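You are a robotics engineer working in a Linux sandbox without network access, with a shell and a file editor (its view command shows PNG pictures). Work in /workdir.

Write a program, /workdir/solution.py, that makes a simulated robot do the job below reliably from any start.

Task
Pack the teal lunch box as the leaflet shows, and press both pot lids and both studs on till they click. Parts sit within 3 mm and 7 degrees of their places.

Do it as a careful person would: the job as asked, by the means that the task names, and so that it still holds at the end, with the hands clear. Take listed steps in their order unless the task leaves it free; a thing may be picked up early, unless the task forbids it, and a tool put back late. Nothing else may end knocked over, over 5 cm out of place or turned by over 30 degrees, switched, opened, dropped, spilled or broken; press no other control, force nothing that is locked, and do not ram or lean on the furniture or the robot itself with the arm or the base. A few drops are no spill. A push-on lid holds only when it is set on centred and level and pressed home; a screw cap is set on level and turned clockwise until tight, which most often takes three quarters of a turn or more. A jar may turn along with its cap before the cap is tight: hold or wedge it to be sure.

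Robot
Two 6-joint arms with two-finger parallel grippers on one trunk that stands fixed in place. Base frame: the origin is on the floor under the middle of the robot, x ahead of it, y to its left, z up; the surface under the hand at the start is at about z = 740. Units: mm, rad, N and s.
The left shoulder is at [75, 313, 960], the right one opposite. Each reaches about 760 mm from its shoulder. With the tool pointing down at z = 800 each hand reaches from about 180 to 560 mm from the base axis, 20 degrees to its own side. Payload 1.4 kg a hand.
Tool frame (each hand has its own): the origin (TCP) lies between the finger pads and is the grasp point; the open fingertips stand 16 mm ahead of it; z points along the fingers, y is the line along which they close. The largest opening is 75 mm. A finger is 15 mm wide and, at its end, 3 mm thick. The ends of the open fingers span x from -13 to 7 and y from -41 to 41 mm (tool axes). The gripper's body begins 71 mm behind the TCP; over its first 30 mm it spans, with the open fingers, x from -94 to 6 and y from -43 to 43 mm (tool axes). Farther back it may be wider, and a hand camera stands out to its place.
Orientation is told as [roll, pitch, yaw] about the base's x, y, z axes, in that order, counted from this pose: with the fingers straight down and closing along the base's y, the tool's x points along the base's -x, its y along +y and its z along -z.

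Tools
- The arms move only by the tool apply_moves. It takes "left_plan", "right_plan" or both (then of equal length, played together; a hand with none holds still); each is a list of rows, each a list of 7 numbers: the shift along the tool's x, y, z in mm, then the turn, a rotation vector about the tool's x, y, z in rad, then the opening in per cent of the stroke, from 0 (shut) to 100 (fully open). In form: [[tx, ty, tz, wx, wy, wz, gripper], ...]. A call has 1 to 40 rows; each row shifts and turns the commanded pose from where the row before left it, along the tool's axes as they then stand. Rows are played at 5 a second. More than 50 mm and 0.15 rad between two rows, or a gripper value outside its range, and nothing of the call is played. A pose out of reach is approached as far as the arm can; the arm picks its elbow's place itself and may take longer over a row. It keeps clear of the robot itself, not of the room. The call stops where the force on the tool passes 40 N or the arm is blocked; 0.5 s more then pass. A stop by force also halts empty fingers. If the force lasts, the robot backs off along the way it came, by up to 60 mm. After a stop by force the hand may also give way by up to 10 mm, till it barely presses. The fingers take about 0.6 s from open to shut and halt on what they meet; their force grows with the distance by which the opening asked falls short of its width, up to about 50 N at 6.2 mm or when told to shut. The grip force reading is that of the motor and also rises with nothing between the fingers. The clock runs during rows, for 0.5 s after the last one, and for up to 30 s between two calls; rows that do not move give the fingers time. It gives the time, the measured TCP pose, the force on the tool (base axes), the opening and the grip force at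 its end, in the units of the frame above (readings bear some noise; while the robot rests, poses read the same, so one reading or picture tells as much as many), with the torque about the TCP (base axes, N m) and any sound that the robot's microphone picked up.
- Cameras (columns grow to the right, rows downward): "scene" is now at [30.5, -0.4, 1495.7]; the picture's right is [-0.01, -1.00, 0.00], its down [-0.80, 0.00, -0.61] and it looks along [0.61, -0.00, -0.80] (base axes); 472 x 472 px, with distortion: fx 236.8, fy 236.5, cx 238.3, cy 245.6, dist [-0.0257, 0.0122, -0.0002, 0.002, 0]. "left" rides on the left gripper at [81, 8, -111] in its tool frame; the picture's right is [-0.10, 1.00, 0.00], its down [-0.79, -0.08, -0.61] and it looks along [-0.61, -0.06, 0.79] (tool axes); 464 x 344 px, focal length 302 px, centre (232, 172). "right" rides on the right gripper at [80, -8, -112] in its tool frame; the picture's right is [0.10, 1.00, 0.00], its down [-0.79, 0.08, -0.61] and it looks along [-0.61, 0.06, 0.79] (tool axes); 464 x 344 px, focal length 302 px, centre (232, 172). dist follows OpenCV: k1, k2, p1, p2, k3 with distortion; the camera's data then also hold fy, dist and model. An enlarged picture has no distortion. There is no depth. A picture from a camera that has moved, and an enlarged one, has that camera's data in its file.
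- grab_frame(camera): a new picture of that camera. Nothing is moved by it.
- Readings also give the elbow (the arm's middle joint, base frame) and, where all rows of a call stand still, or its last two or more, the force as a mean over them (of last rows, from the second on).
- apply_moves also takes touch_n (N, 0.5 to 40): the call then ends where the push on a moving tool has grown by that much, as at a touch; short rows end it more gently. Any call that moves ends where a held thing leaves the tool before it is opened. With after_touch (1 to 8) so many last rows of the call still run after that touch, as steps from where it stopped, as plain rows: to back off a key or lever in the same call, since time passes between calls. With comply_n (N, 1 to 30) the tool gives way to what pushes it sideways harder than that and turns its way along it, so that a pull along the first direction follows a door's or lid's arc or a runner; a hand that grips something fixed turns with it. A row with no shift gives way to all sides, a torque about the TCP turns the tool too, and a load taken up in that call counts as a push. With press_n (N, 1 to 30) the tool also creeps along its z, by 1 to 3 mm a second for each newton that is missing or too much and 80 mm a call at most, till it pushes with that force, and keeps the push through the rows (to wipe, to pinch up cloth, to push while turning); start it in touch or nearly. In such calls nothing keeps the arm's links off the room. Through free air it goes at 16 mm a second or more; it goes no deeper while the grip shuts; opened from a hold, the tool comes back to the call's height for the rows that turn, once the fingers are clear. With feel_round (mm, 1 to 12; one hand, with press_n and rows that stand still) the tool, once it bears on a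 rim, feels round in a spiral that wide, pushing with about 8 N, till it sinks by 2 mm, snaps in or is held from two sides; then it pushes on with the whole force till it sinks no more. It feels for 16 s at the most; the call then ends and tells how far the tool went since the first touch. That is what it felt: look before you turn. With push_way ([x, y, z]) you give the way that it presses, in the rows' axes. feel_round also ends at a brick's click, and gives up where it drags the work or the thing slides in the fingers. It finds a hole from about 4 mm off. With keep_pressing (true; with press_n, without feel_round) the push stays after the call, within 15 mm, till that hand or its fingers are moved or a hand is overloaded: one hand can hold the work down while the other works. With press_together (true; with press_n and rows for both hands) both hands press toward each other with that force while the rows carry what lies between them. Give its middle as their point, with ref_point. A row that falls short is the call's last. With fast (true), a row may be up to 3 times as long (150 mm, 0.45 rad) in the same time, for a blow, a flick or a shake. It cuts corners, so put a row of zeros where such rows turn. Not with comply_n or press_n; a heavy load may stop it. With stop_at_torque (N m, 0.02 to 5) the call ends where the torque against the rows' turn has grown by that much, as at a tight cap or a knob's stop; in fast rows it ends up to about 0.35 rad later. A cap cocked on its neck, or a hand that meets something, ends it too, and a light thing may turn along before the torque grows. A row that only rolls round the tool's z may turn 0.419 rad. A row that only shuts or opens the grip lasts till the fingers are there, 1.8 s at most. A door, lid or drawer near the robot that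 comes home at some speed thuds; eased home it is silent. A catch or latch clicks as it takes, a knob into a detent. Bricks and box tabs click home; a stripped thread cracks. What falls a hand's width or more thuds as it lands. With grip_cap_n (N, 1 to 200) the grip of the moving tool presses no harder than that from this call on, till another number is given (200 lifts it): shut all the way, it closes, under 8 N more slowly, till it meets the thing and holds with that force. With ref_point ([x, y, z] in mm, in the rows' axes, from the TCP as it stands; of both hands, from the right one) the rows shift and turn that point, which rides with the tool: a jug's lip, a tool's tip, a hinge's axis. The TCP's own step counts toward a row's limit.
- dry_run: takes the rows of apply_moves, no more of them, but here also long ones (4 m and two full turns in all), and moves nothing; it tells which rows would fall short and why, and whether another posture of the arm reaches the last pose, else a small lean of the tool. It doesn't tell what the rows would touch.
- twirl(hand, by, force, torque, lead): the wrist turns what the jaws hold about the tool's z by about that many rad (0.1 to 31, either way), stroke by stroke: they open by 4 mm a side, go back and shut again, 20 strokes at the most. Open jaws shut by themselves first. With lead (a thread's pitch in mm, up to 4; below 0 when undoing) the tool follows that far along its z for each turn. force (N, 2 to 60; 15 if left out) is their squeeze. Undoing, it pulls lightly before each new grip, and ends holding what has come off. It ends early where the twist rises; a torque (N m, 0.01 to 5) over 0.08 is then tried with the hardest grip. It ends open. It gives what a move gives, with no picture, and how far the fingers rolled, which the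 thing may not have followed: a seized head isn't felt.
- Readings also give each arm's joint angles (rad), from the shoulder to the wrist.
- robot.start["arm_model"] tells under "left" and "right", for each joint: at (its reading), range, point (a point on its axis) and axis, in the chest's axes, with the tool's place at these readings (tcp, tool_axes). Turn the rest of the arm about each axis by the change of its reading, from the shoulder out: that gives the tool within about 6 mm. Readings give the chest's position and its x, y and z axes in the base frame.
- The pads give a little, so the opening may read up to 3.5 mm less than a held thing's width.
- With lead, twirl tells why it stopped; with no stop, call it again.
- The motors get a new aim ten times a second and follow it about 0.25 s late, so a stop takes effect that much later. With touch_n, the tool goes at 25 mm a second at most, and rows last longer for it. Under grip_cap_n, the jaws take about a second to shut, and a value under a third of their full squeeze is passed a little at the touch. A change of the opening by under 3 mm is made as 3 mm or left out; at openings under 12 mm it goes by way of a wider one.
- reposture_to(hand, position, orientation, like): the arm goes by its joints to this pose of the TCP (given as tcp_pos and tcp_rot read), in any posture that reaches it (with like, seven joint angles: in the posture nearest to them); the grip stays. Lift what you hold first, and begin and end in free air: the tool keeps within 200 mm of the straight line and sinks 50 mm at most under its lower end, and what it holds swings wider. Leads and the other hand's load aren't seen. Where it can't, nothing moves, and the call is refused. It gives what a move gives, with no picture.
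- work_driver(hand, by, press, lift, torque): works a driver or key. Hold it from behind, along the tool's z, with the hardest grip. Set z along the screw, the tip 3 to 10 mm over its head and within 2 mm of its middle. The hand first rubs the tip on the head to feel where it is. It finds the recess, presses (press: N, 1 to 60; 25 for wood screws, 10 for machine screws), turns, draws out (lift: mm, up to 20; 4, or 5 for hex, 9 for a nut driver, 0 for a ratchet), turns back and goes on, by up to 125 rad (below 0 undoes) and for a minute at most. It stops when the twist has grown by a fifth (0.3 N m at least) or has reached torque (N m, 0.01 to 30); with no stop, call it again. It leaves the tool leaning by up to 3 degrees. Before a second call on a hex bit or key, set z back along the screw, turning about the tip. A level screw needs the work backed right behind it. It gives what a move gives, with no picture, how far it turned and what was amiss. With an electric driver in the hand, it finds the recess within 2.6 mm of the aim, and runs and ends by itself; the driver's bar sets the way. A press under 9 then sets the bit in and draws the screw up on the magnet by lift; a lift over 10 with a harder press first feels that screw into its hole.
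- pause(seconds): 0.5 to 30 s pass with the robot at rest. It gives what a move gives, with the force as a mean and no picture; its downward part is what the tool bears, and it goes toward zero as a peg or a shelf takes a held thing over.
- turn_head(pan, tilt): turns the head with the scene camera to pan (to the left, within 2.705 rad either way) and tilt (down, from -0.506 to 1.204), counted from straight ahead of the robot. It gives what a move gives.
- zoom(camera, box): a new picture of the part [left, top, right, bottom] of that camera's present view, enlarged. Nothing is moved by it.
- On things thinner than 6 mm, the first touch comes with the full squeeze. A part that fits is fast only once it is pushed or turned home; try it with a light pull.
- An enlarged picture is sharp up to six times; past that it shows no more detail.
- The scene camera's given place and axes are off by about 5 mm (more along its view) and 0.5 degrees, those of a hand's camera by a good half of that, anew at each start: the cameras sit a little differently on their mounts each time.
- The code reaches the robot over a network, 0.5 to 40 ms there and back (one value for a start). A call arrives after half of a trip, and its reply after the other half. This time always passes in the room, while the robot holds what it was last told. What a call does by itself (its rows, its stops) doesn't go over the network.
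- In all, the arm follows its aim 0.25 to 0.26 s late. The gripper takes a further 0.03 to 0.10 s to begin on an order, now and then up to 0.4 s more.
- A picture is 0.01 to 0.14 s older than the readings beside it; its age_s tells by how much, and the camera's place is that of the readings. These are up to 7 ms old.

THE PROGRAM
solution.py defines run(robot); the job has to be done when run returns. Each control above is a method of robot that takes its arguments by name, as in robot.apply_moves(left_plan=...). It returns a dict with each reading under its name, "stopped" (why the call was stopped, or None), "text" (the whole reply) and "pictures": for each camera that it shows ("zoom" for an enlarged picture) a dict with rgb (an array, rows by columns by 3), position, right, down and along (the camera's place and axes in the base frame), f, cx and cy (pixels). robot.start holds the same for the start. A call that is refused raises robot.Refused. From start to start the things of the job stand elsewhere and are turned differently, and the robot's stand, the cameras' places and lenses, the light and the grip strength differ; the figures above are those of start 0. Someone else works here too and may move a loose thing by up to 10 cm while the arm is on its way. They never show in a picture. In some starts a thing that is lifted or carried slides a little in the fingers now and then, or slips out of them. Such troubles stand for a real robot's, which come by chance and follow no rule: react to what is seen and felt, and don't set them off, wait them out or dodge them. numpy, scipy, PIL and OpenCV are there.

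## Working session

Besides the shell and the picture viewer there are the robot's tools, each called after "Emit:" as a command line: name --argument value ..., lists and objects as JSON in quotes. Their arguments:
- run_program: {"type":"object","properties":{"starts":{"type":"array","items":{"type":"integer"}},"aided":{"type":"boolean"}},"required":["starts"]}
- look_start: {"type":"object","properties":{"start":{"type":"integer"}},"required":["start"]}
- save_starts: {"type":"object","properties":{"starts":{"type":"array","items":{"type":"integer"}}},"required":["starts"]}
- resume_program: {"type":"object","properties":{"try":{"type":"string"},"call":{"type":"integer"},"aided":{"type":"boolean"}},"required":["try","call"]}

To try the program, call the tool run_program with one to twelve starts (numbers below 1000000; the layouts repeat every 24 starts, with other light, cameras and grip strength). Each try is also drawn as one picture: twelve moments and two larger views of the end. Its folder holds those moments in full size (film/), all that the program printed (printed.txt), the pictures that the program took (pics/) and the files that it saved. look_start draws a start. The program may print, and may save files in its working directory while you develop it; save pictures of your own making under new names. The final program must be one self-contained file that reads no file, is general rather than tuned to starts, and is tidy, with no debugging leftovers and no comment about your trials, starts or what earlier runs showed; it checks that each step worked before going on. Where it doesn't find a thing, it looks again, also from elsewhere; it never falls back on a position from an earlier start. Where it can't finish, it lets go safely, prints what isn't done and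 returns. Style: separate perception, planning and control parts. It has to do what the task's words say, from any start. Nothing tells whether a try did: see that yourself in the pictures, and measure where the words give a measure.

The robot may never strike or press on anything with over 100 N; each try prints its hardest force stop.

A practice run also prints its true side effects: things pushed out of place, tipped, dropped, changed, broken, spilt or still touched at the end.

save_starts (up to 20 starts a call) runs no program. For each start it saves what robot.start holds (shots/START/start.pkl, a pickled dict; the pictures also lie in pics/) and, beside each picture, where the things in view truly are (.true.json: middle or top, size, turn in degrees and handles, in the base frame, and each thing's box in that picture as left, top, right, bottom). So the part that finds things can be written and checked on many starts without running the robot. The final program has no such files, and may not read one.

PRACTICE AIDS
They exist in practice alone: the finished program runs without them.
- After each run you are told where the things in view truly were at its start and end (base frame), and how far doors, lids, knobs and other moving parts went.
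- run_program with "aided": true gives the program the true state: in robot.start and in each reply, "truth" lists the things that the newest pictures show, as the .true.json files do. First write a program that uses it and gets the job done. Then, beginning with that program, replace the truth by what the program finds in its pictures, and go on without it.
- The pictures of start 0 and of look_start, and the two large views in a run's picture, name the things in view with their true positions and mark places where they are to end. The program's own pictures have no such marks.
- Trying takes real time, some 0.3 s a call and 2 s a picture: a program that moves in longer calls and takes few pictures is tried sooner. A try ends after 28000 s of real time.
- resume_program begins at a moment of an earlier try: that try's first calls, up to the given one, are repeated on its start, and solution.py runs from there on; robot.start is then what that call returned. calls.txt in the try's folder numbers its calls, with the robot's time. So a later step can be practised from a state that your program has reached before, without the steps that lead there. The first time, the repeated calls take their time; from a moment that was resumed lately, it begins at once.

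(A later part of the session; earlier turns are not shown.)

```bash
cd /workdir; cat src/i_job.py
```

```text
# ----------------------------------------------------------------------------------------------
# Control: the job, step by step
# ----------------------------------------------------------------------------------------------

class Job:
    ATTEMPTS = 10  # for any one step

    def __init__(self, robot):
        self.robot, self.world = robot, World()
        self.arms = {hand: Arm(robot, hand) for hand in HANDS}
        self.eyes = Eyes(robot, self.world)
        self.planner = Planner(self.world, {hand: arm.mount for hand, arm in self.arms.items()})
        self.done = {}  # seat: the thing that is in it
        self.leeway = dict.fromkeys(LEAFLET, 1.8)  # mm, for a part that nothing guides; it grows with each try

    def do(self):
        """Tells whether all seats were filled; either way the hands end empty and clear."""
        finished = (self.persist(self.prepare) and all(self.persist(self.fill, seat) for seat in CONTENTS)
                    and self.persist(self.review) and all(self.persist(self.fill, seat) for seat in LEAFLET))
        self.persist(self.retire)
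        return finished

    def persist(self, step, *arguments):
        """Repeat a step till it tells that it has worked."""
        troubled = False
        for _ in range(self.ATTEMPTS):
            try:
                if troubled:
                    self.recover()
                troubled = False
                if step(*arguments):
                    return True
            except Trouble as trouble:
                print(f"Trying again: {trouble}")
                troubled = True
        return False

    def recover(self):
        """Get both hands clear of all things, and empty unless they are seen to hold their load; then look anew."""
        for arm in self.arms.values():
            if arm.load is None and not arm.opening:
                arm.open(arm.width + 10)
            self.rise(arm)
            if arm.load is not None and arm.width < min(3.0, arm.load.width - 4):
                arm.load.lose(arm.pose)
                arm.load = None
            if arm.load is not None and arm.load not in self.eyes.look(arm):
                self.put_aside(arm)
        self.survey()

    def retire(self):
        for arm in self.arms.values():
            if arm.load is not None:
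                self.put_aside(arm)
        self.clear()
        return True

    # Getting about

    def travel(self, arm, goal):
        """Bring the hand above a pose, clear of all things."""
        if arm.load is None:
            arm.opening = STROKE
        arm.move(*self.planner.route(arm.hand, arm.pose, goal, arm.load), rest=1)

    def rise(self, arm):
        arm.move(self.planner.route(arm.hand, arm.pose, arm.pose, arm.load)[0], stride=18)

    def clear(self, but=None):
        for arm in self.arms.values():
            if arm is not but and gap(arm.pose, arm.park)[0] > 60:
                self.travel(arm, arm.park)

    def use(self, hand):
        self.clear(but=self.arms[hand])
        return self.arms[hand]

    def use_nearer(self, point):
        return self.use("left" if point[1] > 0 else "right")

    # Looking

    def prepare(self):
        """Find the things, and learn the arms' errors from the box. Tells whether that stood still meanwhile."""
        box = self.world.box
        self.world.forget()
        for arm in self.arms.values():
            arm.mount.forget()
        self.eyes.face_table()
        self.survey()
        before = box.pose
        if before is None or not all(self.calibrate(self.use(hand)) for hand in reversed(HANDS)):
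            return False
        self.survey()
        if box.pose is None or np.any(np.array(gap(box.pose, before)) > (6.0, 3.0)):
            return False
        self.scout(self.world.things)
        return True

    def calibrate(self, arm):
        """Tells whether the hand has seen the box from several sides."""
        views = (self.regard(arm, self.world.box.pose[:3, 3], 250, roll, gauge=True) for roll in (0.0, 1.2, -1.2))
        return sum(self.world.box in seen for seen in views) >= 2

    def survey(self):
        self.clear()
        self.eyes.survey()

    def regard(self, arm, point, distance, roll=0.0, gauge=False):
        """Look at a point with a hand's camera. Gives the known things that are seen."""
        viewpoint = self.planner.viewpoint(arm.hand, point, distance, roll)
        if viewpoint is None:
            return set()
        self.travel(arm, viewpoint)
        return self.eyes.look(arm, gauge)

    def scout(self, things):
        """Search the table with the hands' cameras while any of the things is lost."""
        spots = [thing.spot for thing in things if thing.pose is None and thing.spot is not None]
        for point in spots + self.planner.lookouts():
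            if any(thing.pose is None for thing in things):
                self.regard(self.use_nearer(point), point, 280)
                self.world.search(self.eyes.last, self.world.lost())

    def find(self, thing, hints):
        """Look for a thing that the last picture did not bear out: in that picture, then from elsewhere."""
        thing.lose(hints[0].pose)
        self.world.search(self.eyes.last, [thing], hints=hints)
        if thing.pose is None:
            self.regard(self.use_nearer(thing.spot), thing.spot, 260)
            self.world.search(self.eyes.last, [thing], hints=hints)
        if thing.pose is not None:
            self.eyes.missed.discard(thing)

    def review(self):
        """Look at the loose food once more, and count it as not yet packed till it is found to sit right."""
        for seat in [seat for seat in self.done if not seat.entry]:
            self.world.unpack(self.done.pop(seat))
            self.allow(seat)
        self.clear()
        seen = self.eyes.inspect(self.world.box)
        for thing in [thing for thing in self.world.known() if thing.kind.soft and thing not in seen]:
            self.find(thing, [Guess(thing.pose, LYING_LEVEL, 0.15)])
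        return True

    def watch(self, arm, *things):
        """Look, and make sure that the load and those things are seen, and that nothing has gone from its place."""
        seen = self.eyes.look(arm)
        self.eyes.missed |= set(things) - seen - self.eyes.unclear
        if arm.load not in seen:
            raise Trouble(f"the {arm.load} is not seen in the fingers")
        if self.eyes.missed:
            raise Trouble(f"the {next(iter(self.eyes.missed))} is not where it was")

    # Filling a seat

    def goal(self, seat):
        if self.world.box.pose is None:
            raise Trouble("the lunch box is not found")
        return self.world.box.pose @ (seat.pose if seat.base is None else self.done[seat.base].packed @ seat.pose)

    def fill(self, seat):
        """Bring a part one leg nearer to a seat. Tells whether one is in it."""
        if not self.filled(seat):
            self.carry(seat)
        return self.filled(seat)

    def filled(self, seat):
        for thing in self.world.loose(seat.kind):
            if seat not in self.done and (thing.clicked if seat.snap else self.sits(thing, seat)):
                thing.pose = thing.pose if self.sits(thing, seat) else self.goal(seat)
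                self.world.pack(thing)
                self.done[seat], self.eyes.unclear = thing, set()
        return seat in self.done

    def sits(self, thing, seat):
        if thing.pose is None:
            return False
        distance, angle = gap(thing.pose, thing.kind.likest(self.goal(seat), thing.pose))
        return distance < (4.0 if seat.entry else self.leeway[seat]) and angle < 5.0

    def allow(self, seat):
        self.leeway[seat] = min(self.leeway[seat] + 0.2, 2.8)

    def carry(self, seat):
        arm, direct = next((arm for arm in self.arms.values() if arm.load is not None), None), True
        if arm is None:
            thing, leg = self.choose(seat)
            arm, direct = self.use(leg.hand), leg.direct
            if not self.take(arm, thing, leg):
                return
        turned = self.planner.put_down(arm.hand, arm.load, self.goal(seat)) if direct else None
        if turned is None or not self.put_in(arm, seat, turned):
            spot, handover = self.planner.change_of_grip(arm.hand, arm.load, self.goal(seat))
            if handover is None:
                self.set_down(arm, spot)
            else:
                self.hand_over(arm, handover)

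    def choose(self, seat):
        """The part that is best taken for a seat, and how."""
        free = self.world.loose(seat.kind)
        if self.eyes.missed or any(thing.pose is None for thing in free):
            self.survey()
        if all(thing.pose is None for thing in free):
            self.scout(free[:1])
        legs = [(thing, self.planner.first_leg(thing, self.goal(seat))) for thing in free if thing.pose is not None]
        legs = [(thing, leg) for thing, leg in legs if leg is not None]
        if not legs:
            raise Trouble(f"no {seat} is found that can be taken")
        return min(legs, key=lambda item: item[1].cost)

    def take(self, arm, thing, leg):
        """Pick a thing up; but not if, from near by, it lies otherwise than was planned for."""
        planned = thing.pose
        self.travel(arm, leg.tool(planned))
        if thing not in self.eyes.look(arm):
            self.find(thing, [Guess(planned, LYING_LEVEL, 0.15)])
            return False
        if self.eyes.missed or max(gap(thing.pose, planned)) > 10:
            return False
        target = leg.tool(thing.pose)
        arm.opening = self.planner.opening(target, leg.width + leg.spare, thing)
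        arm.settle(within_reach(arm.mount, raised(target, arm.height(target) - 8)), 2.0)
        self.seize(arm, thing, leg)
        up = (arm.pose @ thing.grip @ inverse(thing.pose))[:3, 2]
        arm.move([shift(*12 * up) @ arm.pose], stride=6)
        self.rise(arm)
        self.watch(arm)
        return True

    def seize(self, arm, thing, leg):
        """From just short of a thing, bring the fingers about it and shut them."""
        target = leg.tool(thing.pose)
        arm.move([target], stride=12)
        arm.settle(target, 1.5)
        lag = nudged(np.eye(4), difference(inverse(target) @ arm.pose, np.eye(4)) * (1, 0, 1, 0, 1, 0))
        arm.shut(thing.kind.squeeze)
        swing = leg.swing * np.clip((arm.width + 1.5 - leg.width) / (leg.spare + 1e-6), 0, 1)  # as much as is left
        grip = inverse(askew(thing.pose @ leg.grasp, 0, swing) @ lag) @ thing.pose
        if leg.skew:
            arm.move([tipped(thing, arm.pose, grip)], stride=4, free=False)
        if not leg.width - (15 if thing.kind.soft else 5.5) < arm.width < leg.width + 3 + leg.spare:
            raise Trouble(f"the fingers did not close on the {thing}")
        thing.grip, thing.spread, thing.width, arm.load = grip, HELD, leg.width, thing

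    def hand_over(self, giver, leg):
        """Pass the load to the other hand, in the air."""
        thing, taker = giver.load, self.arms[leg.hand]
        self.travel(giver, leg.offer)
        self.watch(giver)
        grip = thing.grip
        self.travel(taker, giver.pose @ grip @ leg.grasp @ shift(0, 0, -BACK_OFF))
        thing.pose, thing.spread, thing.grip = giver.pose @ grip, OFFERED, None
        try:
            for distance in (55, 25):
                taker.settle(thing.pose @ leg.grasp @ shift(0, 0, -distance), 2.0)
                if thing not in self.eyes.look(taker, partner=giver):
                    raise Trouble(f"the {thing} is not seen by the hand that is to take it")
            taker.open(leg.width + PASSING + 2)
            self.seize(taker, thing, leg)
        finally:
            keeper, other = (giver, taker) if taker.load is None else (taker, giver)
            if keeper is giver:
                thing.grip, thing.spread = grip, HELD
            other.load = None
            other.open(max(other.opening, other.width + PASSING))
            other.move([other.pose @ shift(0, 0, -BACK_OFF)], stride=12)
        self.clear(but=taker)
        self.watch(taker)

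    def put_aside(self, arm):
        self.set_down(arm, self.planner.change_of_grip(arm.hand, arm.load, arm.load.pose)[0])

    def set_down(self, arm, spot):
        """Put the load on a free spot of the table; with none, back where it was taken."""
        spot = None if spot is None else self.planner.put_down(arm.hand, arm.load, spot)
        spot = arm.load.pose if spot is None else spot
        self.travel(arm, spot @ inverse(arm.load.grip))
        self.eyes.look(arm)
        target = spot @ inverse(arm.load.grip)
        arm.settle(raised(target, 8), 2.0)
        arm.move([raised(target, 0.5)], stride=4, free=False)
        self.let_go(arm, spot[2, 3])

    def put_in(self, arm, seat, turned):
        """Bring the load into its seat and let it go. Tells whether it went in."""
        thing, above = arm.load, seat.entry + 5 if seat.entry else 36

        def target(height=0.0):
            return raised(thing.kind.likest(self.goal(seat), turned) @ inverse(thing.grip), height)

        self.travel(arm, turned @ inverse(thing.grip))
        self.watch(arm, self.world.box)
        arm.settle(target(arm.height(target()) - 6), 2.0)
        for scatter in (1.0, 1.5, 2.0):
            arm.move([target(above)], stride=12)
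            self.watch(arm)
            arm.settle(target(above), 1.5)
            if arm.insert(target(seat.snap), seat.entry - seat.snap, scatter) if seat.entry else arm.place(target()):
                thing.clicked = seat.snap > 0 and arm.press(target())
                self.allow(seat)
                self.let_go(arm, self.goal(seat)[2, 3])
                return True
            thing.spread = HELD
        self.rise(arm)
        return False

    def let_go(self, arm, level):
        """Open the fingers, rise, and see how the thing lies; its origin should be at that level."""
        thing = arm.load
        left_at = arm.pose @ thing.grip
        resting = raised(levelled(left_at), level - left_at[2, 3])
        thing.pose, thing.spread, thing.grip, arm.load = resting, LET_GO, None, None
        arm.open(self.planner.opening(arm.pose, thing.width, thing))
        self.rise(arm)
        self.clear()
        if thing not in self.eyes.inspect(thing) and not thing.clicked:
            self.find(thing, [Guess(resting, LYING_LEVEL, 0.15), Guess(left_at, LYING_ANYHOW, 0.05)])


def run(robot):
    job = Job(robot)
    if not job.do():
        print("Not done:", ", ".join(str(seat) for seat in LEAFLET if seat not in job.done))
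```

```bash
cd /workdir; cat src/g_plan.py
```

```text
# ----------------------------------------------------------------------------------------------
# Planning: grasps, stopovers, routes and viewpoints
# ----------------------------------------------------------------------------------------------

OPEN_TO_TAKE, OPEN_TO_LEAVE = 8.0, 1.0  # the least room for the fingers beyond the thing's width
PASSING, BACK_OFF = 12.0, 100.0  # when a thing changes hands: the same room, and how far a hand draws back


def finger_points():
    """Points through both fingers: x, y beyond the opening, z, the side, and how far out in the finger (0 to 1)."""
    points = []
    for z in (16, 13, 10, 6, 2, -2, -6, -10, -15, -21, -28, -35, -42, -50):
        x0, x1, y0, y1 = (np.interp(-z, -FINGER[:, 0], column) for column in FINGER.T[1:])
        for x in np.linspace(x0, x1, 2 + int((x1 - x0) / (4.5 if z > -20 else 12))):
            points += [(x, side * (y0 + out * (y1 - y0)), z, side, out) for out in (0, 0.5, 1) for side in (-1, 1)]
    return np.float32(points)


def surface_points(corners, spacing):
    """Points all over a convex piece."""
    solid, low, high = Solid(corners), corners.min(axis=0), corners.max(axis=0)
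    grid = np.stack(np.meshgrid(*(np.linspace(a, b, 2 + int((b - a) / spacing)) for a, b in zip(low, high))), -1)
    return np.float32(np.vstack([grid[np.abs(solid.distance(grid)) < 0.3 * spacing], corners[::1 + len(corners) // 40]]))


FINGER_POINTS = finger_points()
BODY_POINTS = np.vstack([surface_points(PALM, 22), surface_points(CAMERA, 22), WRIST], dtype=np.float32)


def swept_fingers(widths, openings):
    """For each grip, points through the room that the fingers sweep from the opening to the width."""
    widths, openings = np.float32(widths)[:, None], np.float32(openings)[:, None]
    points = np.tile(FINGER_POINTS[:, :3], (len(widths), 1, 1))
    points[..., 1] += FINGER_POINTS[:, 3] * (widths + FINGER_POINTS[:, 4] * (openings - widths)) / 2
    return points


HAND_POINTS = np.vstack([swept_fingers([0], [STROKE])[0], BODY_POINTS])


def carried(poses, points):
    """The points in each of the poses."""
    poses = np.float32(poses)
    return points @ poses[:, :3, :3].transpose(0, 2, 1) + poses[:, None, :3, 3]


class Terrain:
    """The height of all that the hand must not touch, on three maps with ever wider margins."""

    MARGINS, CORNER, SHAPE = (0, 3, 8), np.float32([-60, -850]), (1000, 1700)
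    BOUNDS = [block((-60, 166), both(1700), (TABLE, 918)), block((775, 900), both(1700), (TABLE, 1100))]  # robot, wall
    COLUMNS = [cylinder(80, (TABLE, 1250), centre=(60, y)) for y in (-300, 300)]  # the arms' bases

    def __init__(self, solids=(), columns=True):
        self.maps = np.full((len(self.MARGINS), *self.SHAPE), TABLE, np.float32)
        pieces = [apply(T, solid.corners) for T, solid, _ in solids] + self.BOUNDS + self.COLUMNS * columns
        for corners in sorted(pieces, key=lambda piece: piece[:, 2].max()):
            hull, top = cv2.convexHull(np.int32((corners[:, :2] - self.CORNER)[:, ::-1] * 8)), corners[:, 2].max()
            for heights, margin in zip(self.maps, self.MARGINS):
                cv2.fillConvexPoly(heights, hull, float(top), shift=3)
                cv2.polylines(heights, [hull], True, float(top), max(2 * margin - 1, 1), shift=3)

    def clearance(self, points, maps=(-1,)):
        """How far each set of points is above each of those maps."""
        rows, columns = (np.clip(np.int32(points[..., k] - self.CORNER[k] + 0.5), 0, self.SHAPE[k] - 1) for k in (0, 1))
        cells = rows * self.SHAPE[1] + columns
        return [(points[..., 2] - self.maps[k].take(cells)).min(axis=-1) for k in maps]

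    def crowding(self, tools, widths, spare):
        """A cost for tool poses that grows as the hand comes near anything, and is infinite if it touches."""
        swept = swept_fingers(widths, np.minimum(widths + spare, STROKE))
        tight, near, wide = self.clearance(carried(tools, swept), (0, 1, 2))
        body, = self.clearance(carried(tools, BODY_POINTS))
        cost = 0.12 * np.clip(4 - tight, 0, 5) + 1.2 * (near < -0.3) + 0.4 * (wide < -0.3) + 0.04 * np.clip(20 - body, 0, 20)
        return np.where((tight > -0.3) & (body > 4), cost + 2.0 * (wide < -20) * (spare > OPEN_TO_LEAVE), np.inf)


@dataclass(eq=False)
class Grasps:
    """Ways to hold a kind of thing, as the tool's poses in its axes; its symmetries give the rest."""
    poses: np.ndarray
    widths: np.ndarray
    costs: np.ndarray


def pinch_offsets(half):
    """Where the pads may bear on a face that reaches so far from its middle."""
    if half < 12:
        return {0.0} | {way * max(least - half, half - 5) for way in (-1, 1) for least in (8.5, 10)}
    offsets = [0, half - 5, half - 10, half - 15] + ([12, 40] if half > 60 else [])
    return {way * offset for offset in offsets for way in (-1, 1)}


@cache
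def grasps_of(kind):
    halves, axes, found = np.array(kind.size) / 2, np.eye(3), []
    for closing in {2: (0, 1, 2), 4: (0, 2), ROUND: (0,)}[kind.sides]:
        across = [k for k in range(3) if k != closing]
        offsets = [pinch_offsets(halves[k]) if kind.sides != ROUND or k == 2 else {0.0} for k in across]
        for angle in np.radians(np.arange(0, 360, 7.5)) if kind.size[closing] < STROKE - 6 else ():
            along = np.cos(angle) * axes[across[0]] + np.sin(angle) * axes[across[1]]
            R = np.array([np.cross(axes[closing], along), axes[closing], along]).T
            for pinch in np.array(list(itertools.product(*offsets))) @ axes[across]:
                margins = np.maximum(halves - np.abs(pinch), 0)[across]
                if (pinch * along).max() < 0.01 and (np.count_nonzero(pinch) < 2 or margins.min() > 9):
                    depth = min(margins.min(), 14) + 16 - PINCH
                    edge_on = kind.size[closing] < 6  # the camera cannot tell how a plate sits that is held by its faces
                    found.append((pose(R, pinch) @ shift(0, 0, -PINCH), kind.size[closing],
                                  0.07 * (21 - depth) + 4.0 * edge_on))
    poses, widths, costs = map(np.array, zip(*found))
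    hand = np.concatenate([swept_fingers(widths + 10, widths + 10)[:, ::3], np.tile(BODY_POINTS, (len(widths), 1, 1))], 1)
    points, free = carried(poses, hand), np.ones(len(poses), bool)
    for solid, _ in kind.solids:
        low, high = solid.corners.min(axis=0) - 1, solid.corners.max(axis=0) + 1
        free &= ~((points > low) & (points < high)).all(axis=2).any(axis=1)
    return Grasps(poses[free], widths[free], costs[free])


def held(thing):
    """The one grasp in which a thing is held."""
    return Grasps(inverse(thing.grip)[None], np.array([thing.width]), np.zeros(1))


def askew(tools, skew, swing):
    """Tool poses turned about the pads for more reach, so that these meet a thing's faces at an angle.

    Skew tips the pads, and the thing will tip to meet them; swing turns them about the upright.
    """
    pads = tools @ shift(0, 0, PINCH) @ spin(EX, skew)
    pads[..., :3, :3] = turn(EZ * np.radians(swing)) @ pads[..., :3, :3]
    return pads @ shift(0, 0, -PINCH)


def tipped(thing, tool, grip):
    """The tool shifted so that a thing in skewed pads can tip over its foot to meet them."""
    pinch = apply(tool, PINCH * EZ)
    foot = np.r_[pinch[:2], apply(thing.pose, thing.kind.corners)[:, 2].min()]
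    return shift(*(foot - apply(tool @ grip @ inverse(thing.pose), foot)) * (1, 1, 0)) @ tool


def room_between(width, tools, widths):
    """The room left between a hand at an opening and the other hand, in each of its poses in the first one's axes."""
    tips = carried(tools, swept_fingers(widths, widths + PASSING + 2)[:, ::2])
    body, room = carried(tools, BODY_POINTS), np.full(len(tools), np.inf)
    pieces = [np.vstack(pair) for pair in zip(fingers(width), fingers(width + PASSING))]
    for solid, margin in [(Solid(piece), 0) for piece in pieces] + [(Solid(piece), 12) for piece in (PALM, CAMERA, WRIST)]:
        room = np.min([room, solid.distance(tips).min(axis=1) - margin, solid.distance(body).min(axis=1) - 12], axis=0)
    return room


def strain(mount, tools, middle):
    """A cost for tool poses that grows with the lean, the weight's lever and nearness to the arm's limits."""
    cost, down = np.full(len(tools), np.inf), np.flatnonzero(tools[:, 2, 2] < -np.cos(np.radians(58)))
    tools = tools[down]
    ease = np.minimum(mount.ease(tools), mount.ease(raised(tools, 70)) + 0.4)
    arm = np.linalg.norm((tools[:, :2, 3] + PINCH * tools[:, :2, 2] - middle[:2]), axis=1)
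    lean = np.arccos(np.clip(-tools[:, 2, 2], 0, 1))
    cost[down] = np.where(ease > 0, 1.5 * (1 - np.minimum(ease, 1)) ** 2 + 0.8 * lean ** 2 + 0.025 * arm, np.inf)
    return cost


@dataclass(eq=False)
class Leg:
    """One carry: the hand, its pose in the thing's axes, and whether it goes right to the goal."""
    hand: str
    grasp: np.ndarray
    width: float
    cost: float
    direct: bool = False
    skew: float = 0.0
    swing: float = 0.0
    offer: np.ndarray = None  # the pose of the other tool, if that hands the thing over

    @property
    def spare(self):
        return 0.4 * abs(self.skew) + 0.6 * abs(self.swing)

    def tool(self, T):
        """Where the tool takes the thing in that pose."""
        return askew(T @ self.grasp, self.skew, self.swing)


class Planner:
    LEG_COST, HANDOVER_COST = 3.0, 8.0
    SLANTS = [(0, 0)] + [(way * size, 0) for size in range(4, 25, 4) for way in (-1, 1)] + [
        (skew * way, swing * other) for skew, swing in ((0, 20), (0, 30), (8, 30)) for way in (-1, 1)[:1 + (skew > 0)]
        for other in (-1, 1)]  # skew and swing, from the best to the worst
    OFFERS = np.array([pose(R) for R in Rotation.random(3000, random_state=0).as_matrix()])
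    CLEARANCE = 20.0  # under the hand and its load on the way

    def __init__(self, world, mounts):
        self.world, self.mounts = world, mounts

    def terrain(self, but=None):
        return Terrain(self.world.solids(but))

    def rate(self, kind, T, terrain, spare, grasps=None, hands=HANDS, slant=(0, 0)):
        """For a thing in a pose: the cost of each grasp, by hand, symmetry and grasp."""
        grasps = grasps or grasps_of(kind)
        tools = askew(((T @ kind.symmetries)[:, None] @ grasps.poses).reshape(-1, 4, 4), *slant)
        costs = np.array([strain(self.mounts[hand], tools, T[:3, 3]) for hand in hands])
        widths, useful = np.tile(grasps.widths, len(kind.symmetries)), np.flatnonzero(np.isfinite(costs).any(axis=0))
        for part in np.array_split(useful, 1 + len(useful) // 300):
            costs[:, part] += terrain.crowding(tools[part], widths[part], spare)
        return costs.reshape(len(hands), len(kind.symmetries), -1)

    def first_leg(self, thing, goal):
        """The first carry of the cheapest way to the goal, with changes of grip on the table or in the air."""
        kind, terrain, grasps = thing.kind, self.terrain(but=thing), grasps_of(thing.kind)
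        direct, slants, taking = self.rate(kind, goal, terrain, OPEN_TO_LEAVE).min(axis=1), [], []
        for skew, swing in self.SLANTS:
            size, toll = abs(skew) + abs(swing), 0.15 * abs(skew) + 0.4 * abs(swing)
            if not taking or (np.min(taking, axis=(0, 2)) + direct).min() > 2.0 + 0.1 * size + toll:
                costs = self.rate(kind, thing.pose, terrain, OPEN_TO_TAKE + 0.4 * size, slant=(skew, swing))
                taking.append(costs + grasps.costs * (1 + size / 3) + toll)
                slants.append((skew, swing))
        taking = np.array(taking)
        start = taking.min(axis=(0, 2))
        total = start + direct
        if total.min() > start.min() + self.LEG_COST + 1:
            onward = self.ways_on(kind, terrain, direct)[0]
            total = start + onward
            for hand, grasp in np.array(np.unravel_index(start.argsort(axis=None)[:40], start.shape)).T:
                passed = self.handover(HANDS[hand], kind, grasps.poses[grasp], grasps.widths[grasp], onward,
                                       total.min() - start[hand, grasp] if np.isfinite(start[hand, grasp]) else 0)
                if passed is not None:
                    total[hand, grasp] = start[hand, grasp] + passed.cost
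        if not np.isfinite(total.min()):
            return None
        hand, grasp = np.unravel_index(total.argmin(), total.shape)
        slant, symmetry = np.unravel_index(taking[:, hand, :, grasp].argmin(), (len(slants), len(kind.symmetries)))
        return Leg(HANDS[hand], kind.symmetries[symmetry] @ grasps.poses[grasp], grasps.widths[grasp], total.min(),
                   total.min() >= (start + direct)[hand, grasp], *slants[slant])

    def ways_on(self, kind, terrain, direct):
        """The cost of the rest of the way, with up to two stopovers: for each hand and grasp, and from each stopover."""
        poses, costs = self.stopovers(kind, terrain)
        flat = costs.reshape(len(poses), direct.size)
        taking = flat + np.tile(grasps_of(kind).costs, len(HANDS)) + self.LEG_COST
        onward = direct.ravel()
        for _ in range(2):
            rest = (taking + onward).min(axis=1)
            onward = np.minimum(onward, (flat + rest[:, None]).min(axis=0, initial=np.inf))
        return onward.reshape(direct.shape), rest

    def change_of_grip(self, hand, thing, goal):
        """The best way on for a held thing: a free spot to put it on, and a handover if that is better. Or None."""
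        kind, terrain = thing.kind, self.terrain()
        onward, rest = self.ways_on(kind, terrain, self.rate(kind, goal, terrain, OPEN_TO_LEAVE).min(axis=1))
        poses, costs = self.stopovers(kind, terrain, held(thing), [hand])
        costs = costs.ravel() + np.minimum(rest, 100)
        best = costs.min(initial=np.inf)
        return (poses[costs.argmin()] if np.isfinite(best) else None,
                self.handover(hand, kind, inverse(thing.grip), thing.width, onward, best))

    def handover(self, hand, kind, grasp, width, onward, limit):
        """The best leg that begins with the other hand taking a thing from this one, if it costs less than the limit."""
        taker, grasps, best = 1 - HANDS.index(hand), grasps_of(kind), None
        tools = (inverse(grasp) @ kind.symmetries)[:, None] @ grasps.poses
        costs = np.where(tools[..., 2, 2] < -0.15, self.HANDOVER_COST + grasps.costs + onward[taker], np.inf)
        order = np.array(np.unravel_index(costs.argsort(axis=None), costs.shape))[:, :(costs < limit).sum()]
        for symmetries, picks in np.array_split(order[:, :1200], 8, axis=1) if kind.topples else ():
            if len(picks) and costs[symmetries[0], picks[0]] < limit:
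                room = room_between(width, tools[symmetries, picks], grasps.widths[picks])
                rated = np.where(room > 2.5, costs[symmetries, picks] + 0.25 * np.clip(10 - room, 0, 10), np.inf)
                for k in rated.argsort()[:8]:
                    if rated[k] < limit and (offer := self.offer(hand, tools[symmetries[k], picks[k]])) is not None:
                        best, limit = Leg(HANDS[taker], kind.symmetries[symmetries[k]] @ grasps.poses[picks[k]],
                                          grasps.widths[picks[k]], rated[k], offer=offer), rated[k]
        return best

    def offer(self, hand, other):
        """A pose of a tool in free air for which the other tool can be at that pose from it; or None."""
        giving = shift(400, 0, 970) @ self.OFFERS
        worth = np.full(len(giving), np.inf)
        for name, tools in zip((hand, HANDS[1 - HANDS.index(hand)]), (giving, giving @ other)):
            mount, inward = self.mounts[name], tools[:, 1, 2] * (-1 if name == "left" else 1)
            worth = np.min([worth, mount.ease(tools), mount.ease(tools @ shift(0, 0, -BACK_OFF)), 3 * (inward - 0.4),
                            3 * (0.45 - tools[:, 2, 2])], axis=0)
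        return giving[worth.argmax()] if worth.max() > 0.3 else None

    def stopovers(self, kind, terrain, grasps=None, hands=HANDS):
        """Poses on free spots of the table, and the cost of each grasp there by hand."""
        grasps, poses, costs = grasps or grasps_of(kind), [], []
        spots, bare = self.free_spots(terrain, kind.radius), Terrain()
        for rest in kind.rests:
            tools = (rest @ kind.symmetries)[:, None] @ grasps.poses
            symmetry, grasp = np.nonzero(tools[..., 2, 2] < -np.cos(np.radians(58)))
            tools, rest = tools[symmetry, grasp] @ np.eye(4), kind.standing(rest, TABLE)
            crowding = bare.crowding(shift(450, 0, rest[2, 3]) @ tools, grasps.widths[grasp], OPEN_TO_TAKE)
            tools, grasp, crowding = (a[np.isfinite(crowding)] for a in (tools, grasp, crowding))
            upright_round = kind.sides == ROUND and abs(rest[2, 2]) > 0.5
            for spot, yaw in itertools.product(spots, range(0, 1 if upright_round else 360, 30)):
                T = shift(*spot, 0) @ spin(EZ, yaw)
                placed, cost = raised(T @ tools, rest[2, 3]), np.full((len(hands), len(grasps.costs)), np.inf)
                for row, hand in zip(cost, hands):
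                    each = strain(self.mounts[hand], placed, T[:3, 3]) + crowding + 0.1 / kind.steadiness(rest)
                    useful = np.flatnonzero(np.isfinite(each))
                    blocked = terrain.clearance(carried(placed[useful], BODY_POINTS[::3]))[0] < 12
                    np.minimum.at(row, grasp[useful[~blocked]], each[useful[~blocked]])
                poses.append(T @ rest)
                costs.append(cost)
        return poses, np.float32(costs).reshape(len(poses), len(hands), len(grasps.costs))

    def free_spots(self, terrain, radius):
        """Up to three places on the bare table, apart from each other, with the most room about them."""
        room = cv2.distanceTransform(np.uint8(terrain.maps[-1] < TABLE + 1), cv2.DIST_L2, 3)
        middle, spots = self.world.box.pose[1, 3], []
        grid = [np.array([x, y]) for x in range(250, 420, 10) for y in np.arange(-380, 381, 10) + middle]

        def worth(spot):
            space = room[tuple(np.int32(spot - Terrain.CORNER))] - radius
            return min(space, 50) - 0.04 * abs(spot[1]) - 0.05 * abs(spot[0] - 330) if space > 8 else -np.inf

        for spot in sorted(grid, key=worth, reverse=True):
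            if len(spots) < 3 and worth(spot) > -np.inf and all(np.linalg.norm(spot - s) > 110 for s in spots):
                spots.append(spot)
        return spots

    def put_down(self, hand, thing, goal):
        """The goal in that turn among a held thing's symmetries which suits the hand best, or None."""
        costs = self.rate(thing.kind, goal, self.terrain(), OPEN_TO_LEAVE, held(thing), [hand]).ravel()
        return goal @ thing.kind.symmetries[costs.argmin()] if np.isfinite(costs.min()) else None

    def opening(self, tool, width, thing):
        """The widest useful opening of the fingers about a thing that keeps them off its neighbours."""
        openings = np.minimum(width + np.array([22, 18, 14, 11, 8, 6, 4]), STROKE)
        swept = carried(np.tile(tool, (len(openings), 1, 1)), swept_fingers(np.full(len(openings), width), openings))
        tight, near = self.terrain(but=thing).clearance(swept, (0, 1))
        free = np.flatnonzero(near > min(tight[-1], 1.0) - 1.0)
        return openings[free[0] if len(free) else -1]

    def route(self, hand, start, goal, load=None):
        """Stretches of poses that lead low but clear from start to above the goal: up, over by the joints, down."""
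        mount, terrain = self.mounts[hand], Terrain(self.world.solids(), columns=False)
        points = [HAND_POINTS]
        if load is not None:
            points += [np.float32(apply(load.grip, surface_points(solid.corners, 10))) for solid, _ in load.kind.solids]
        points = np.vstack(points)

        def lifts(poses):
            return np.maximum(self.CLEARANCE - terrain.clearance(carried(poses, points))[0], 0)

        first, last = (within_reach(mount, raised(T, lift)) for T, lift in zip((start, goal), lifts([start, goal])))
        a, b, best = mount.joints(first), mount.joints(last), None
        shares = np.linspace(0, 1, 3 + int(np.abs(b - a).max() / 0.03))
        for bulge in (0, 0.3, 0.6, 1.0):
            inward = bulge * (HOME - (a + b) / 2) * (0, 1, 1, 1, 1, 0)
            poses = np.array([mount.tool(a + (b - a) * s + 4 * s * (1 - s) * inward) for s in shares])
            poses = poses if load is None else kept_level(mount, poses, shares)
            needed = maximum_filter1d(lifts(poses), 5)
            poses[:, 2, 3] += arch(shares, needed)
            worth = min(mount.ease(poses).min(), -0.1) - needed.max() / 1000 - bulge / 20
            if best is None or worth > best[0]:
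                best = worth, poses
            if worth > -0.2:
                break
        return [[best[1][0]], list(best[1]), [last]]

    def lookouts(self):
        """Points to look at in order to see the whole table."""
        middle = 0.0 if self.world.box.pose is None else self.world.box.pose[1, 3]
        return [np.array([x, middle + y, TABLE]) for y in (420, 140, -140, -420) for x in (250, 430, 610)]

    def viewpoint(self, hand, point, distance, roll=0.0):
        """A tool pose, clear of all things, from which the hand's camera looks at a point; or None."""
        mount, poses, costs = self.mounts[hand], [], []
        for yaw, lean, farther in itertools.product(range(-180, 180, 15), range(-45, 46, 15), (1, 1.25, 1.5)):
            T = spin(EZ, yaw) @ spin(EY, -lean) @ pose(DOWN)
            sight = unit(T[:3, :3] @ (-0.45, 0, 0.89))
            poses.append(pose(T[:3, :3], point - distance * farther * sight - T[:3, :3] @ mount.eye[:3, 3]))
            costs.append(abs(lean) / 50 + 3 * farther)
        poses = np.array(poses)
        clearance, = self.terrain().clearance(carried(poses, HAND_POINTS))
        eyes = carried(poses, mount.eye[None, :3, 3])[:, 0]
        costs = costs + np.abs(mount.kinematics.joints(poses)[:, 5] - roll)
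        costs[(mount.ease(poses) < 0.4) | (clearance < 55) | (eyes[:, 0] < min(point[0], 200))] = np.inf
        return poses[costs.argmin()] if np.isfinite(costs.min()) else None


def within_reach(mount, T):
    """T, drawn a little towards the arm's base if it is too far for the arm."""
    inward = unit((mount.kinematics.base - T[:3, 3]) * (1, 1, 0))
    return next((near for step in range(0, 25, 3) if mount.ease(near := shift(*inward * step) @ T) > -0.1), T)


def arch(xs, heights):
    """The lowest line over the heights that never dips."""
    points = np.c_[np.r_[xs, xs[0], xs[-1]], np.r_[heights, -1, -1]]
    top = np.sort([k for k in ConvexHull(points).vertices if k < len(xs)])
    return np.interp(xs, xs[top], heights[top])


def kept_level(mount, poses, shares):
    """The poses turned so that a load tips no more on the way than it must, if the arm can follow that."""
    level = poses.copy()
    for T, share in zip(level, shares):
        up = unit((1 - share) * poses[0, 2, :3] + share * poses[-1, 2, :3])
        T[:3, :3] = turn_onto(T[:3, :3] @ up, EZ) @ T[:3, :3]
    return level if mount.ease(level).min() > min(mount.ease(poses).min(), 0.1) - 0.1 else poses
```

```bash
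cd /workdir; cat src/h_arm.py src/f_eyes.py src/b_kin.py
```

```text
# ----------------------------------------------------------------------------------------------
# Control: one arm
# ----------------------------------------------------------------------------------------------

class Trouble(Exception):
    """A step went otherwise than planned."""


class Arm:
    """Moves one tool to true poses."""

    STILL = np.zeros(6)
    ASIDES = np.array([(0, 0, 0), (0.7, 0.9, 0), (-0.7, -0.9, 0), (-0.9, 0.6, 0.6), (0.9, -0.6, -0.6),
                       (0, 1.8, 0), (0, -1.8, 0)])  # mm along the load's x and y, and degrees about the upright

    def __init__(self, robot, hand):
        self.robot, self.hand, self.load, self.opening = robot, hand, None, STROKE
        self.clicked = False
        self.note(robot.start)
        self.aim, self.doubt = self.reading, 1.0  # the commanded pose, and its variance over that of the arm's lag
        self.given_eye = inverse(self.reading) @ given_pose(robot.start["pictures"][hand])
        self.mount = ArmMount(hand, self.given_eye)
        side = 1 if hand == "left" else -1
        self.park = shift(190, 520 * side, 1020) @ spin(EZ, 35 * side) @ pose(DOWN)

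    def note(self, reply):
        R = Rotation.from_euler("xyz", reply[self.hand + "_tcp_rot"]).as_matrix()
        self.reading, self.width = pose(R @ DOWN, reply[self.hand + "_tcp_pos"]), reply[self.hand + "_gripper_width"]
        self.force = reply[self.hand + "_ft_force"]
        self.clicked |= any(sound in str(reply.get("heard")) for sound in ("snap", "click"))

    @property
    def pose(self):
        return self.mount.tool(self.mount.kinematics.joints(self.reading))

    @property
    def gape(self):
        """How far the fingers are apart; the pads give a little on what they hold."""
        return self.width + (self.load is not None)

    def play(self, steps, free=False, **options):
        """Run steps of the tool at the present opening. In free air, the readings tell where the aim lies."""
        for first in range(0, len(steps), 40):
            rows = [[*map(float, step), float(100 * self.opening / STROKE)] for step in steps[first:first + 40]]
            try:
                reply = self.robot.apply_moves(**{self.hand + "_plan": rows}, **options)
            except self.robot.Refused as refusal:
                raise Trouble(f"a move was refused: {refusal}") from refusal
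            self.note(reply)
            for row in rows:
                self.aim = self.aim @ nudged(np.eye(4), np.array(row[:6]))
            if reply["stopped"] or gap(self.aim, self.reading)[0] > (15 if free else 45):
                self.aim, self.doubt = self.reading, 9.0
            elif free:
                gain = self.doubt / (self.doubt + 1)
                self.aim, self.doubt = between(self.aim, self.reading, gain), gain + 0.15
            if reply["stopped"] and not options:
                raise Trouble(f"the {self.hand} arm was stopped: {reply['stopped']}")
            if "out of reach" in reply["text"]:
                self.aim, self.doubt = self.reading, 9.0
                raise Trouble(f"the {self.hand} arm does not reach there")
        return reply

    def move(self, *stretches, stride=45.0, rest=0, free=True):
        """Pass through stretches of poses, each in even rows of at most stride mm."""
        path = [self.aim]
        for stretch in stretches:
            poses = path[-1:] + [self.mount.reading(T) for T in stretch]
            lengths = [max(gap(A, B)[0] / stride, gap(A, B)[1] / 7.5) + 1e-6 for A, B in itertools.pairwise(poses)]
            run = np.r_[0, np.cumsum(lengths)]
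            if run[-1] > 0.05 or stretch is stretches[-1]:
                marks = np.linspace(0, run[-1], 1 + int(np.ceil(run[-1])))[1:]
                for index in np.interp(marks, run, np.arange(len(poses))):
                    before = min(int(index), len(poses) - 2)
                    path.append(between(poses[before], poses[before + 1], index - before))
        steps = [difference(inverse(A) @ B, np.eye(4)) for A, B in itertools.pairwise(path)]
        return self.play(steps + [self.STILL] * rest, free)

    def lowest(self, T):
        """The points of the load, or else of the pads, that are lowest with the tool at T."""
        if self.load is None:
            return np.array([(x, y * self.gape, PINCH) for x in (-10, 10) for y in (-0.5, 0.5)])
        points = apply(self.load.grip, self.load.kind.corners)
        heights = apply(T, points)[:, 2]
        return points[heights < heights.min() + 4]

    def lag(self, T):
        """Where the lowest points are, from where T has them."""
        points = self.lowest(T)
        return apply(self.pose, points) - apply(T, points)

    def miss(self, T, height_counts=0.5):
        return np.linalg.norm(self.lag(T) * (1, 1, height_counts), axis=1).max()

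    def height(self, T):
        return self.lag(T)[:, 2].mean()

    def settle(self, T, tolerance, stride=25.0):
        """Go straight to a pose, and correct until the readings are within the tolerance."""
        for _ in range(4):
            if self.miss(T) < tolerance:
                break
            self.move([T], stride=stride)

    def lower(self, T, level, entry):
        """Go down from a level over T, in short steps about the entry. Tells whether nothing stopped the load."""
        while level > -1:
            step = min(4 if level > entry - 10 else 11, level + 2)
            level -= step
            self.move([raised(T, level)], stride=step / 1.9, free=False)
            if self.height(T) > max(level + 5.5, 3.5):
                return False
        return self.height(T) < 3.5

    def insert(self, T, entry, scatter):
        """Lower a close-fitting load to T; where it lands on an edge, try a little aside. Tells whether it is down."""
        for count, (x, y, yaw) in enumerate(self.ASIDES * (scatter, scatter, 1)):
            middle = T @ self.load.grip
            aside = nudged(middle, np.r_[middle[:3, :2] @ (x, y), 0, 0, np.radians(yaw)]) @ inverse(self.load.grip)
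            level = self.height(T)
            if count:
                self.move([raised(aside, level + 3)], stride=6, free=False)
            if self.lower(aside, level, entry):
                return True
        return False

    def place(self, T):
        """Lower a load with room about it to T. Tells whether it is down."""
        low = raised(T, 1.0)
        self.move([low], stride=8, free=False)
        if self.height(T) > 6:
            return False
        for tolerance in (0.9, 1.0, 1.1, 1.3, 1.6):
            if self.miss(low, 0.2) > tolerance:  # the joints stick on a short way, so a hop does better
                self.move([raised(T, 9)], [low], stride=8, free=self.height(T) > 1.0)
        return True

    def open(self, opening):
        self.opening = min(opening, STROKE)
        self.play([self.STILL])

    def shut(self, squeeze):
        self.opening, self.clicked = 0.0, False
        self.play([self.STILL], grip_cap_n=squeeze)
        self.play([self.STILL])

    def press(self, T):
        """Bear down below T, harder step by step, till something clicks; then ease off. Tells whether it clicked."""
        with contextlib.suppress(Trouble):  # a stop by force ends the push
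            for depth in range(4, 33, 4):
                if not self.clicked and self.force[2] < 30:
                    self.move([raised(T, -depth)], stride=2, free=False)
        self.move([raised(T, max(self.height(T), 0) + 0.5)], stride=8, free=False)
        return self.clicked


# ----------------------------------------------------------------------------------------------
# Perception: taking pictures and learning from them
# ----------------------------------------------------------------------------------------------

PINCH = 9.0  # how far ahead of the TCP the pads bear
HELD = spread_of((1.5, 0.6, 1.5), (2, 3, 2))  # about the pads, in the tool's axes
SLID = spread_of((4, 1, 4), (3, 10, 3))


class Eyes:
    def __init__(self, robot, world):
        self.robot, self.world = robot, world
        self.head = Mount(spread_of((0.01, 0.01, 8), (0.6, 0.6, 0.001)))  # its other errors merely shift the frame
        self.tints = {camera: [] for camera in ("scene", *HANDS)}
        self.overview, self.last = None, None  # the scene camera's plain view, and the newest near view
        self.missed = set()  # things that a hand's picture should have shown, since the last survey
        self.unclear = set()  # things that were missed though they had not moved

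    def view(self, camera, picture, mount):
        """A picture with its colours balanced and its camera placed."""
        rgb, tints = picture["rgb"], self.tints[camera]
        tint = table_tint(rgb[:, rgb.shape[1] // 4:-rgb.shape[1] // 4] if camera == "scene" else rgb)
        tints += [] if tint is None else [tint]
        gain = TABLE_TINT / np.median(tints, axis=0) if tints else 1.0
        view = View(np.float32(rgb * gain), picture["f"], np.array([picture["cx"], picture["cy"]]),
                    mount.camera(mount.state))
        view.screen(robot_solids([PLATFORM]))
        return view

    def face_table(self):
        self.robot.turn_head(pan=0.0, tilt=1.0)
        picture = self.robot.grab_frame(camera="scene")["pictures"]["scene"]
        self.overview = View(picture["rgb"], picture["f"], np.array([picture["cx"], picture["cy"]]), given_pose(picture))

    def enlarged(self, points, times):
        """One picture of the scene camera, enlarged so many times, that takes in all the points."""
        side = len(self.overview.rgb)
        pixels, size = self.overview.project(points)[0].clip(0, side), int(side / times)
        starts = []
        for low, high in zip(pixels.min(axis=0), pixels.max(axis=0)):
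            count = max(int(np.ceil((high - low - 8) / (size - 8))), 1)
            firsts = np.linspace(low, high - size, count) if count > 1 else np.array([(low + high - size) / 2])
            starts.append([int(first) for first in firsts.clip(0, side - size)])
        picture = stitch([self.robot.zoom(camera="scene", box=[u, v, u + size, v + size])["pictures"]["zoom"]
                          for v in starts[1] for u in starts[0]])
        self.head.given = given_pose(picture)
        return self.view("scene", picture, self.head)

    def survey(self):
        """Check all places from above, and search for what is lost. The arms must be out of the way."""
        world, view = self.world, self.enlarged(block((140, 780), (-620, 720), (TABLE, TABLE + 50)), 3.75)
        if not world.known():
            world.search(view, world.fixtures, spread_of((0, 0, 8), 0.6))
            for thing in world.known():
                thing.pose, thing.spread = thing.kind.standing(levelled(thing.pose), TABLE), LYING_FLAT
        for thing in world.known():
            thing.spread = thing.spread + 2 * JOGGED
        for thing, fit in world.follow(view, self.head, world.known()).items():
            if fit.count > 25 and fit.quality < 0.3:
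                thing.lose(thing.pose)
        self.unclear |= self.missed & set(world.known())
        self.missed = set()
        world.search(view, world.lost())

    def inspect(self, thing):
        """Look closely from above at a thing, or at the box if it is there. Gives the things that are borne out."""
        box = self.world.box
        subject = box if box.pose is not None and gap(box.pose, thing.pose)[0] < box.kind.radius + 10 else thing
        return self.learn(self.enlarged(apply(subject.pose, subject.kind.corners), 5.6), self.head)

    def look(self, arm, gauge=False, partner=None):
        """Learn from a hand's picture, in which a partner's hand may show. Gives the things that it bears out."""
        mount = arm.mount
        picture = self.robot.grab_frame(camera=arm.hand)["pictures"][arm.hand]
        mount.arrive(mount.kinematics.joints(given_pose(picture) @ inverse(arm.given_eye)))
        view = self.view(arm.hand, picture, mount)
        if gauge:
            self.gauge(view, mount)
        tool, seen = view.pose @ inverse(mount.eye), set()
        view.screen(robot_solids([PALM, *fingers(arm.gape)], tool))
        if partner is not None:
            view.screen(robot_solids([PALM, CAMERA, *fingers(partner.gape)], partner.pose))
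        if arm.load is not None:
            seen |= {arm.load} if self.follow_load(view, tool, arm.load, arm.width) else set()
            view.screen(placed_solids(arm.load.kind, tool @ arm.load.grip))
        return seen | self.learn(view, mount)

    def learn(self, view, mount):
        fits = self.world.follow(view, mount, self.in_sight(view))
        self.missed |= {thing for thing, fit in fits.items() if fit.count > 70 and fit.quality < 0.2} - self.unclear
        self.last = view
        return {thing for thing, fit in fits.items() if fit.sound}

    def in_sight(self, view):
        """The known things that are near and in a picture, the best landmarks first."""
        def nearness(thing):
            pixels, _ = view.project(view.in_front(apply(thing.pose, thing.kind.corners)))
            inside = (len(pixels) and (pixels.max(axis=0) > 20).all()
                      and (pixels.min(axis=0) < np.array(view.rgb.shape[1::-1]) - 20).all())
            return np.linalg.norm(thing.pose[:3, 3] - view.eye) - thing.kind.radius if inside else np.inf

        near = sorted((thing for thing in self.world.known() if nearness(thing) < view.focal), key=nearness)[:9]
        return sorted(near, key=lambda thing: thing is not self.world.box)

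    def gauge(self, view, mount):
        """Refine the camera's place on the tool from the outline of the open fingers."""
        alone = View(view.rgb, view.focal, view.centre, mount.eye)
        alone.screen(robot_solids([PALM, *fingers(STROKE, (7, 8, 10))]))
        fit = best_fit(alone, FINGERTIPS, np.eye(4), mount.eye_spread, [], 6)
        if fit.quality > 0.4:
            mount.eye = inverse(fit.pose) @ mount.eye
            mount.eye_spread = np.linalg.inv(np.linalg.inv(mount.eye_spread) + 0.1 * fit.information)
            view.pose = mount.camera(mount.state)

    def follow_load(self, view, tool, thing, opening):
        """Refine how a thing sits in the fingers. Tells whether it is seen there."""
        kind, expected, pinch = thing.kind, tool @ thing.grip, apply(tool, PINCH * EZ)
        if kind.soft:
            kind = kind.squashed(thing.grip[1, :3], np.clip((opening + 0.3) / thing.width, 0.7, 1))
        A = lever(expected[:3, 3] - pinch) @ block_diag(tool[:3, :3], tool[:3, :3])
        down, others = np.r_[tool[:3, 1] * tool[2, 1] - EZ, 0, 0, 0], self.world.solids()  # the way it would slide
        spread, slack = A @ (thing.spread + 0.03 * HELD) @ A.T, A @ SLID @ A.T + 50 * np.outer(down, down)
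        fit = best_fit(view, kind, expected, A @ HELD @ A.T, others, 3)
        if fit.quality < 0.7:
            slid = best_fit(view, kind, nudged(expected, 5 * down), slack, others, 16)
            gripped = (np.abs(apply(inverse(slid.pose), pinch)) < np.array(kind.size) / 2 + 6).all()
            if gripped and slid.sound and slid.support > fit.support + 0.12 * fit.count:
                fit, spread = slid, spread + slack
        if fit.quality < 0.35:
            return False
        T, after, misfit = blended(expected, spread, fit)
        if misfit > 20:
            T, after, _ = blended(expected, spread + slack, fit)
        thing.grip, thing.spread = inverse(tool) @ T, np.linalg.solve(A, np.linalg.solve(A, after).T)
        return True


def blended(expected, spread, fit):
    """The pose and spread that agree best with a prior and a fit, and how far those disagree.

    The errors of an outline's points are not independent, and are larger where few of them are borne out.
    """
    trust, stiffness = 0.003 + 0.05 * window(fit.quality, 0.85, 1, 0.45) ** 2, np.linalg.inv(spread)
    offset, after = difference(expected, fit.pose), np.linalg.inv(trust * fit.information + stiffness)
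    step = after @ (trust * fit.pull + stiffness @ offset)
    return nudged(fit.pose, step), after, offset @ stiffness @ (offset - step)
# ----------------------------------------------------------------------------------------------
# Arm kinematics
# ----------------------------------------------------------------------------------------------

HANDS = ("left", "right")
HOME = np.array([0.0, 0.45, 1.6, 0.8, 0.0, 0.0])  # a posture well inside all limits


class Kinematics:
    """Closed-form kinematics of one arm. Joints: azimuth, shoulder, elbow, wrist pitch, wrist swing, roll."""

    SHOULDER_OFFSET, UPPER_ARM, WRIST = 20.0, 264.0, 74.0
    FOREARM, FOREARM_BEND = np.hypot(245.0, 60.0), np.arctan2(60.0, 245.0)
    TOOL = np.array([44.0, 0.0, 166.3])  # the TCP, seen from where the last two axes cross
    MASSES = np.array([1.3, 1.0, 0.45, 0.4, 0.6])  # kg, from the upper arm to the gripper
    LOW = np.array([-2.58, -1.53, 0.04, -1.53, -1.53, -2.059])
    HIGH = np.array([2.58, 2.05, 3.05, 1.53, 1.53, 2.059])

    def __init__(self, hand):
        self.base = np.array([60.0, 300.0 if hand == "left" else -300.0, 960.0])

    def chain(self, q):
        """Tool pose, and a point on and the direction of each joint's axis."""
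        R = turn(EZ * q[0])
        shoulder = self.base + R[:, 0] * self.SHOULDER_OFFSET
        elbow = shoulder + R @ turn(EY * q[1])[:, 2] * self.UPPER_ARM
        wrist = elbow + R @ turn(EY * (q[1] + q[2] - self.FOREARM_BEND))[:, 2] * self.FOREARM
        link = R @ turn(EY * (q[1] + q[2] + q[3]))
        cross = wrist + link[:, 2] * self.WRIST
        tool = link @ turn(EX * q[4]) @ turn(EZ * q[5])
        points = np.array([self.base, shoulder, elbow, wrist, cross, cross])
        axes = np.array([EZ, R[:, 1], R[:, 1], R[:, 1], link[:, 0], tool[:, 2]])
        return pose(tool, cross + tool @ self.TOOL), points, axes

    def joints(self, T):
        """Joint angles for tool poses (..., 4, 4); the arm is nearly straight where they are too far."""
        R = T[..., :3, :3]
        cross = T[..., :3, 3] - R @ self.TOOL - self.base
        azimuth = np.arctan2(cross[..., 1], cross[..., 0])
        out = np.stack([np.cos(azimuth), np.sin(azimuth), 0 * azimuth], -1)
        side = np.stack([-np.sin(azimuth), np.cos(azimuth), 0 * azimuth], -1)
        x, y, z = R[..., 0], R[..., 1], R[..., 2]
        pitch = np.arctan2((z * out).sum(-1), z[..., 2]) % (2 * np.pi)
        swing = -np.arcsin(np.clip((z * side).sum(-1), -1, 1))
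        roll = np.arctan2((x * side).sum(-1), (y * side).sum(-1))
        r = (cross * out).sum(-1) - self.SHOULDER_OFFSET - self.WRIST * np.sin(pitch)
        h = cross[..., 2] - self.WRIST * np.cos(pitch)
        span = np.hypot(r, h)
        a, b = self.UPPER_ARM, self.FOREARM
        bend = np.arccos(np.clip((span ** 2 - a * a - b * b) / (2 * a * b), -1, 0.985))
        shoulder = np.arctan2(r, h) - np.arctan2(b * np.sin(bend), a + b * np.cos(bend))
        elbow = bend + self.FOREARM_BEND
        return np.stack([azimuth, shoulder, elbow, pitch - shoulder - elbow, swing, roll], -1)

    def ease(self, q):
        """Above 0 for joint angles that the arm can take; 1 or more where it is well inside all its limits."""
        room = np.minimum(q - self.LOW, self.HIGH - q).min(-1)
        return np.minimum((q[..., 2] - self.FOREARM_BEND - 0.35) / 0.4, (room - 0.08) / 0.2)

    def torques(self, q):
        """What the arm's weight puts on each joint (N m)."""
        T, points, axes = self.chain(q)
        middles = np.array([*(points[1:4] + points[2:5]) / 2, points[4] + 10 * T[:3, 2], apply(T, (-40, 0, -95))])
        moments = np.cross(middles - points[:, None], -9.81e-3 * self.MASSES[:, None] * EZ)
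        return np.sum(np.sum(moments * axes[:, None], axis=2) * np.triu(np.ones((6, 5)), -1), axis=1)
```

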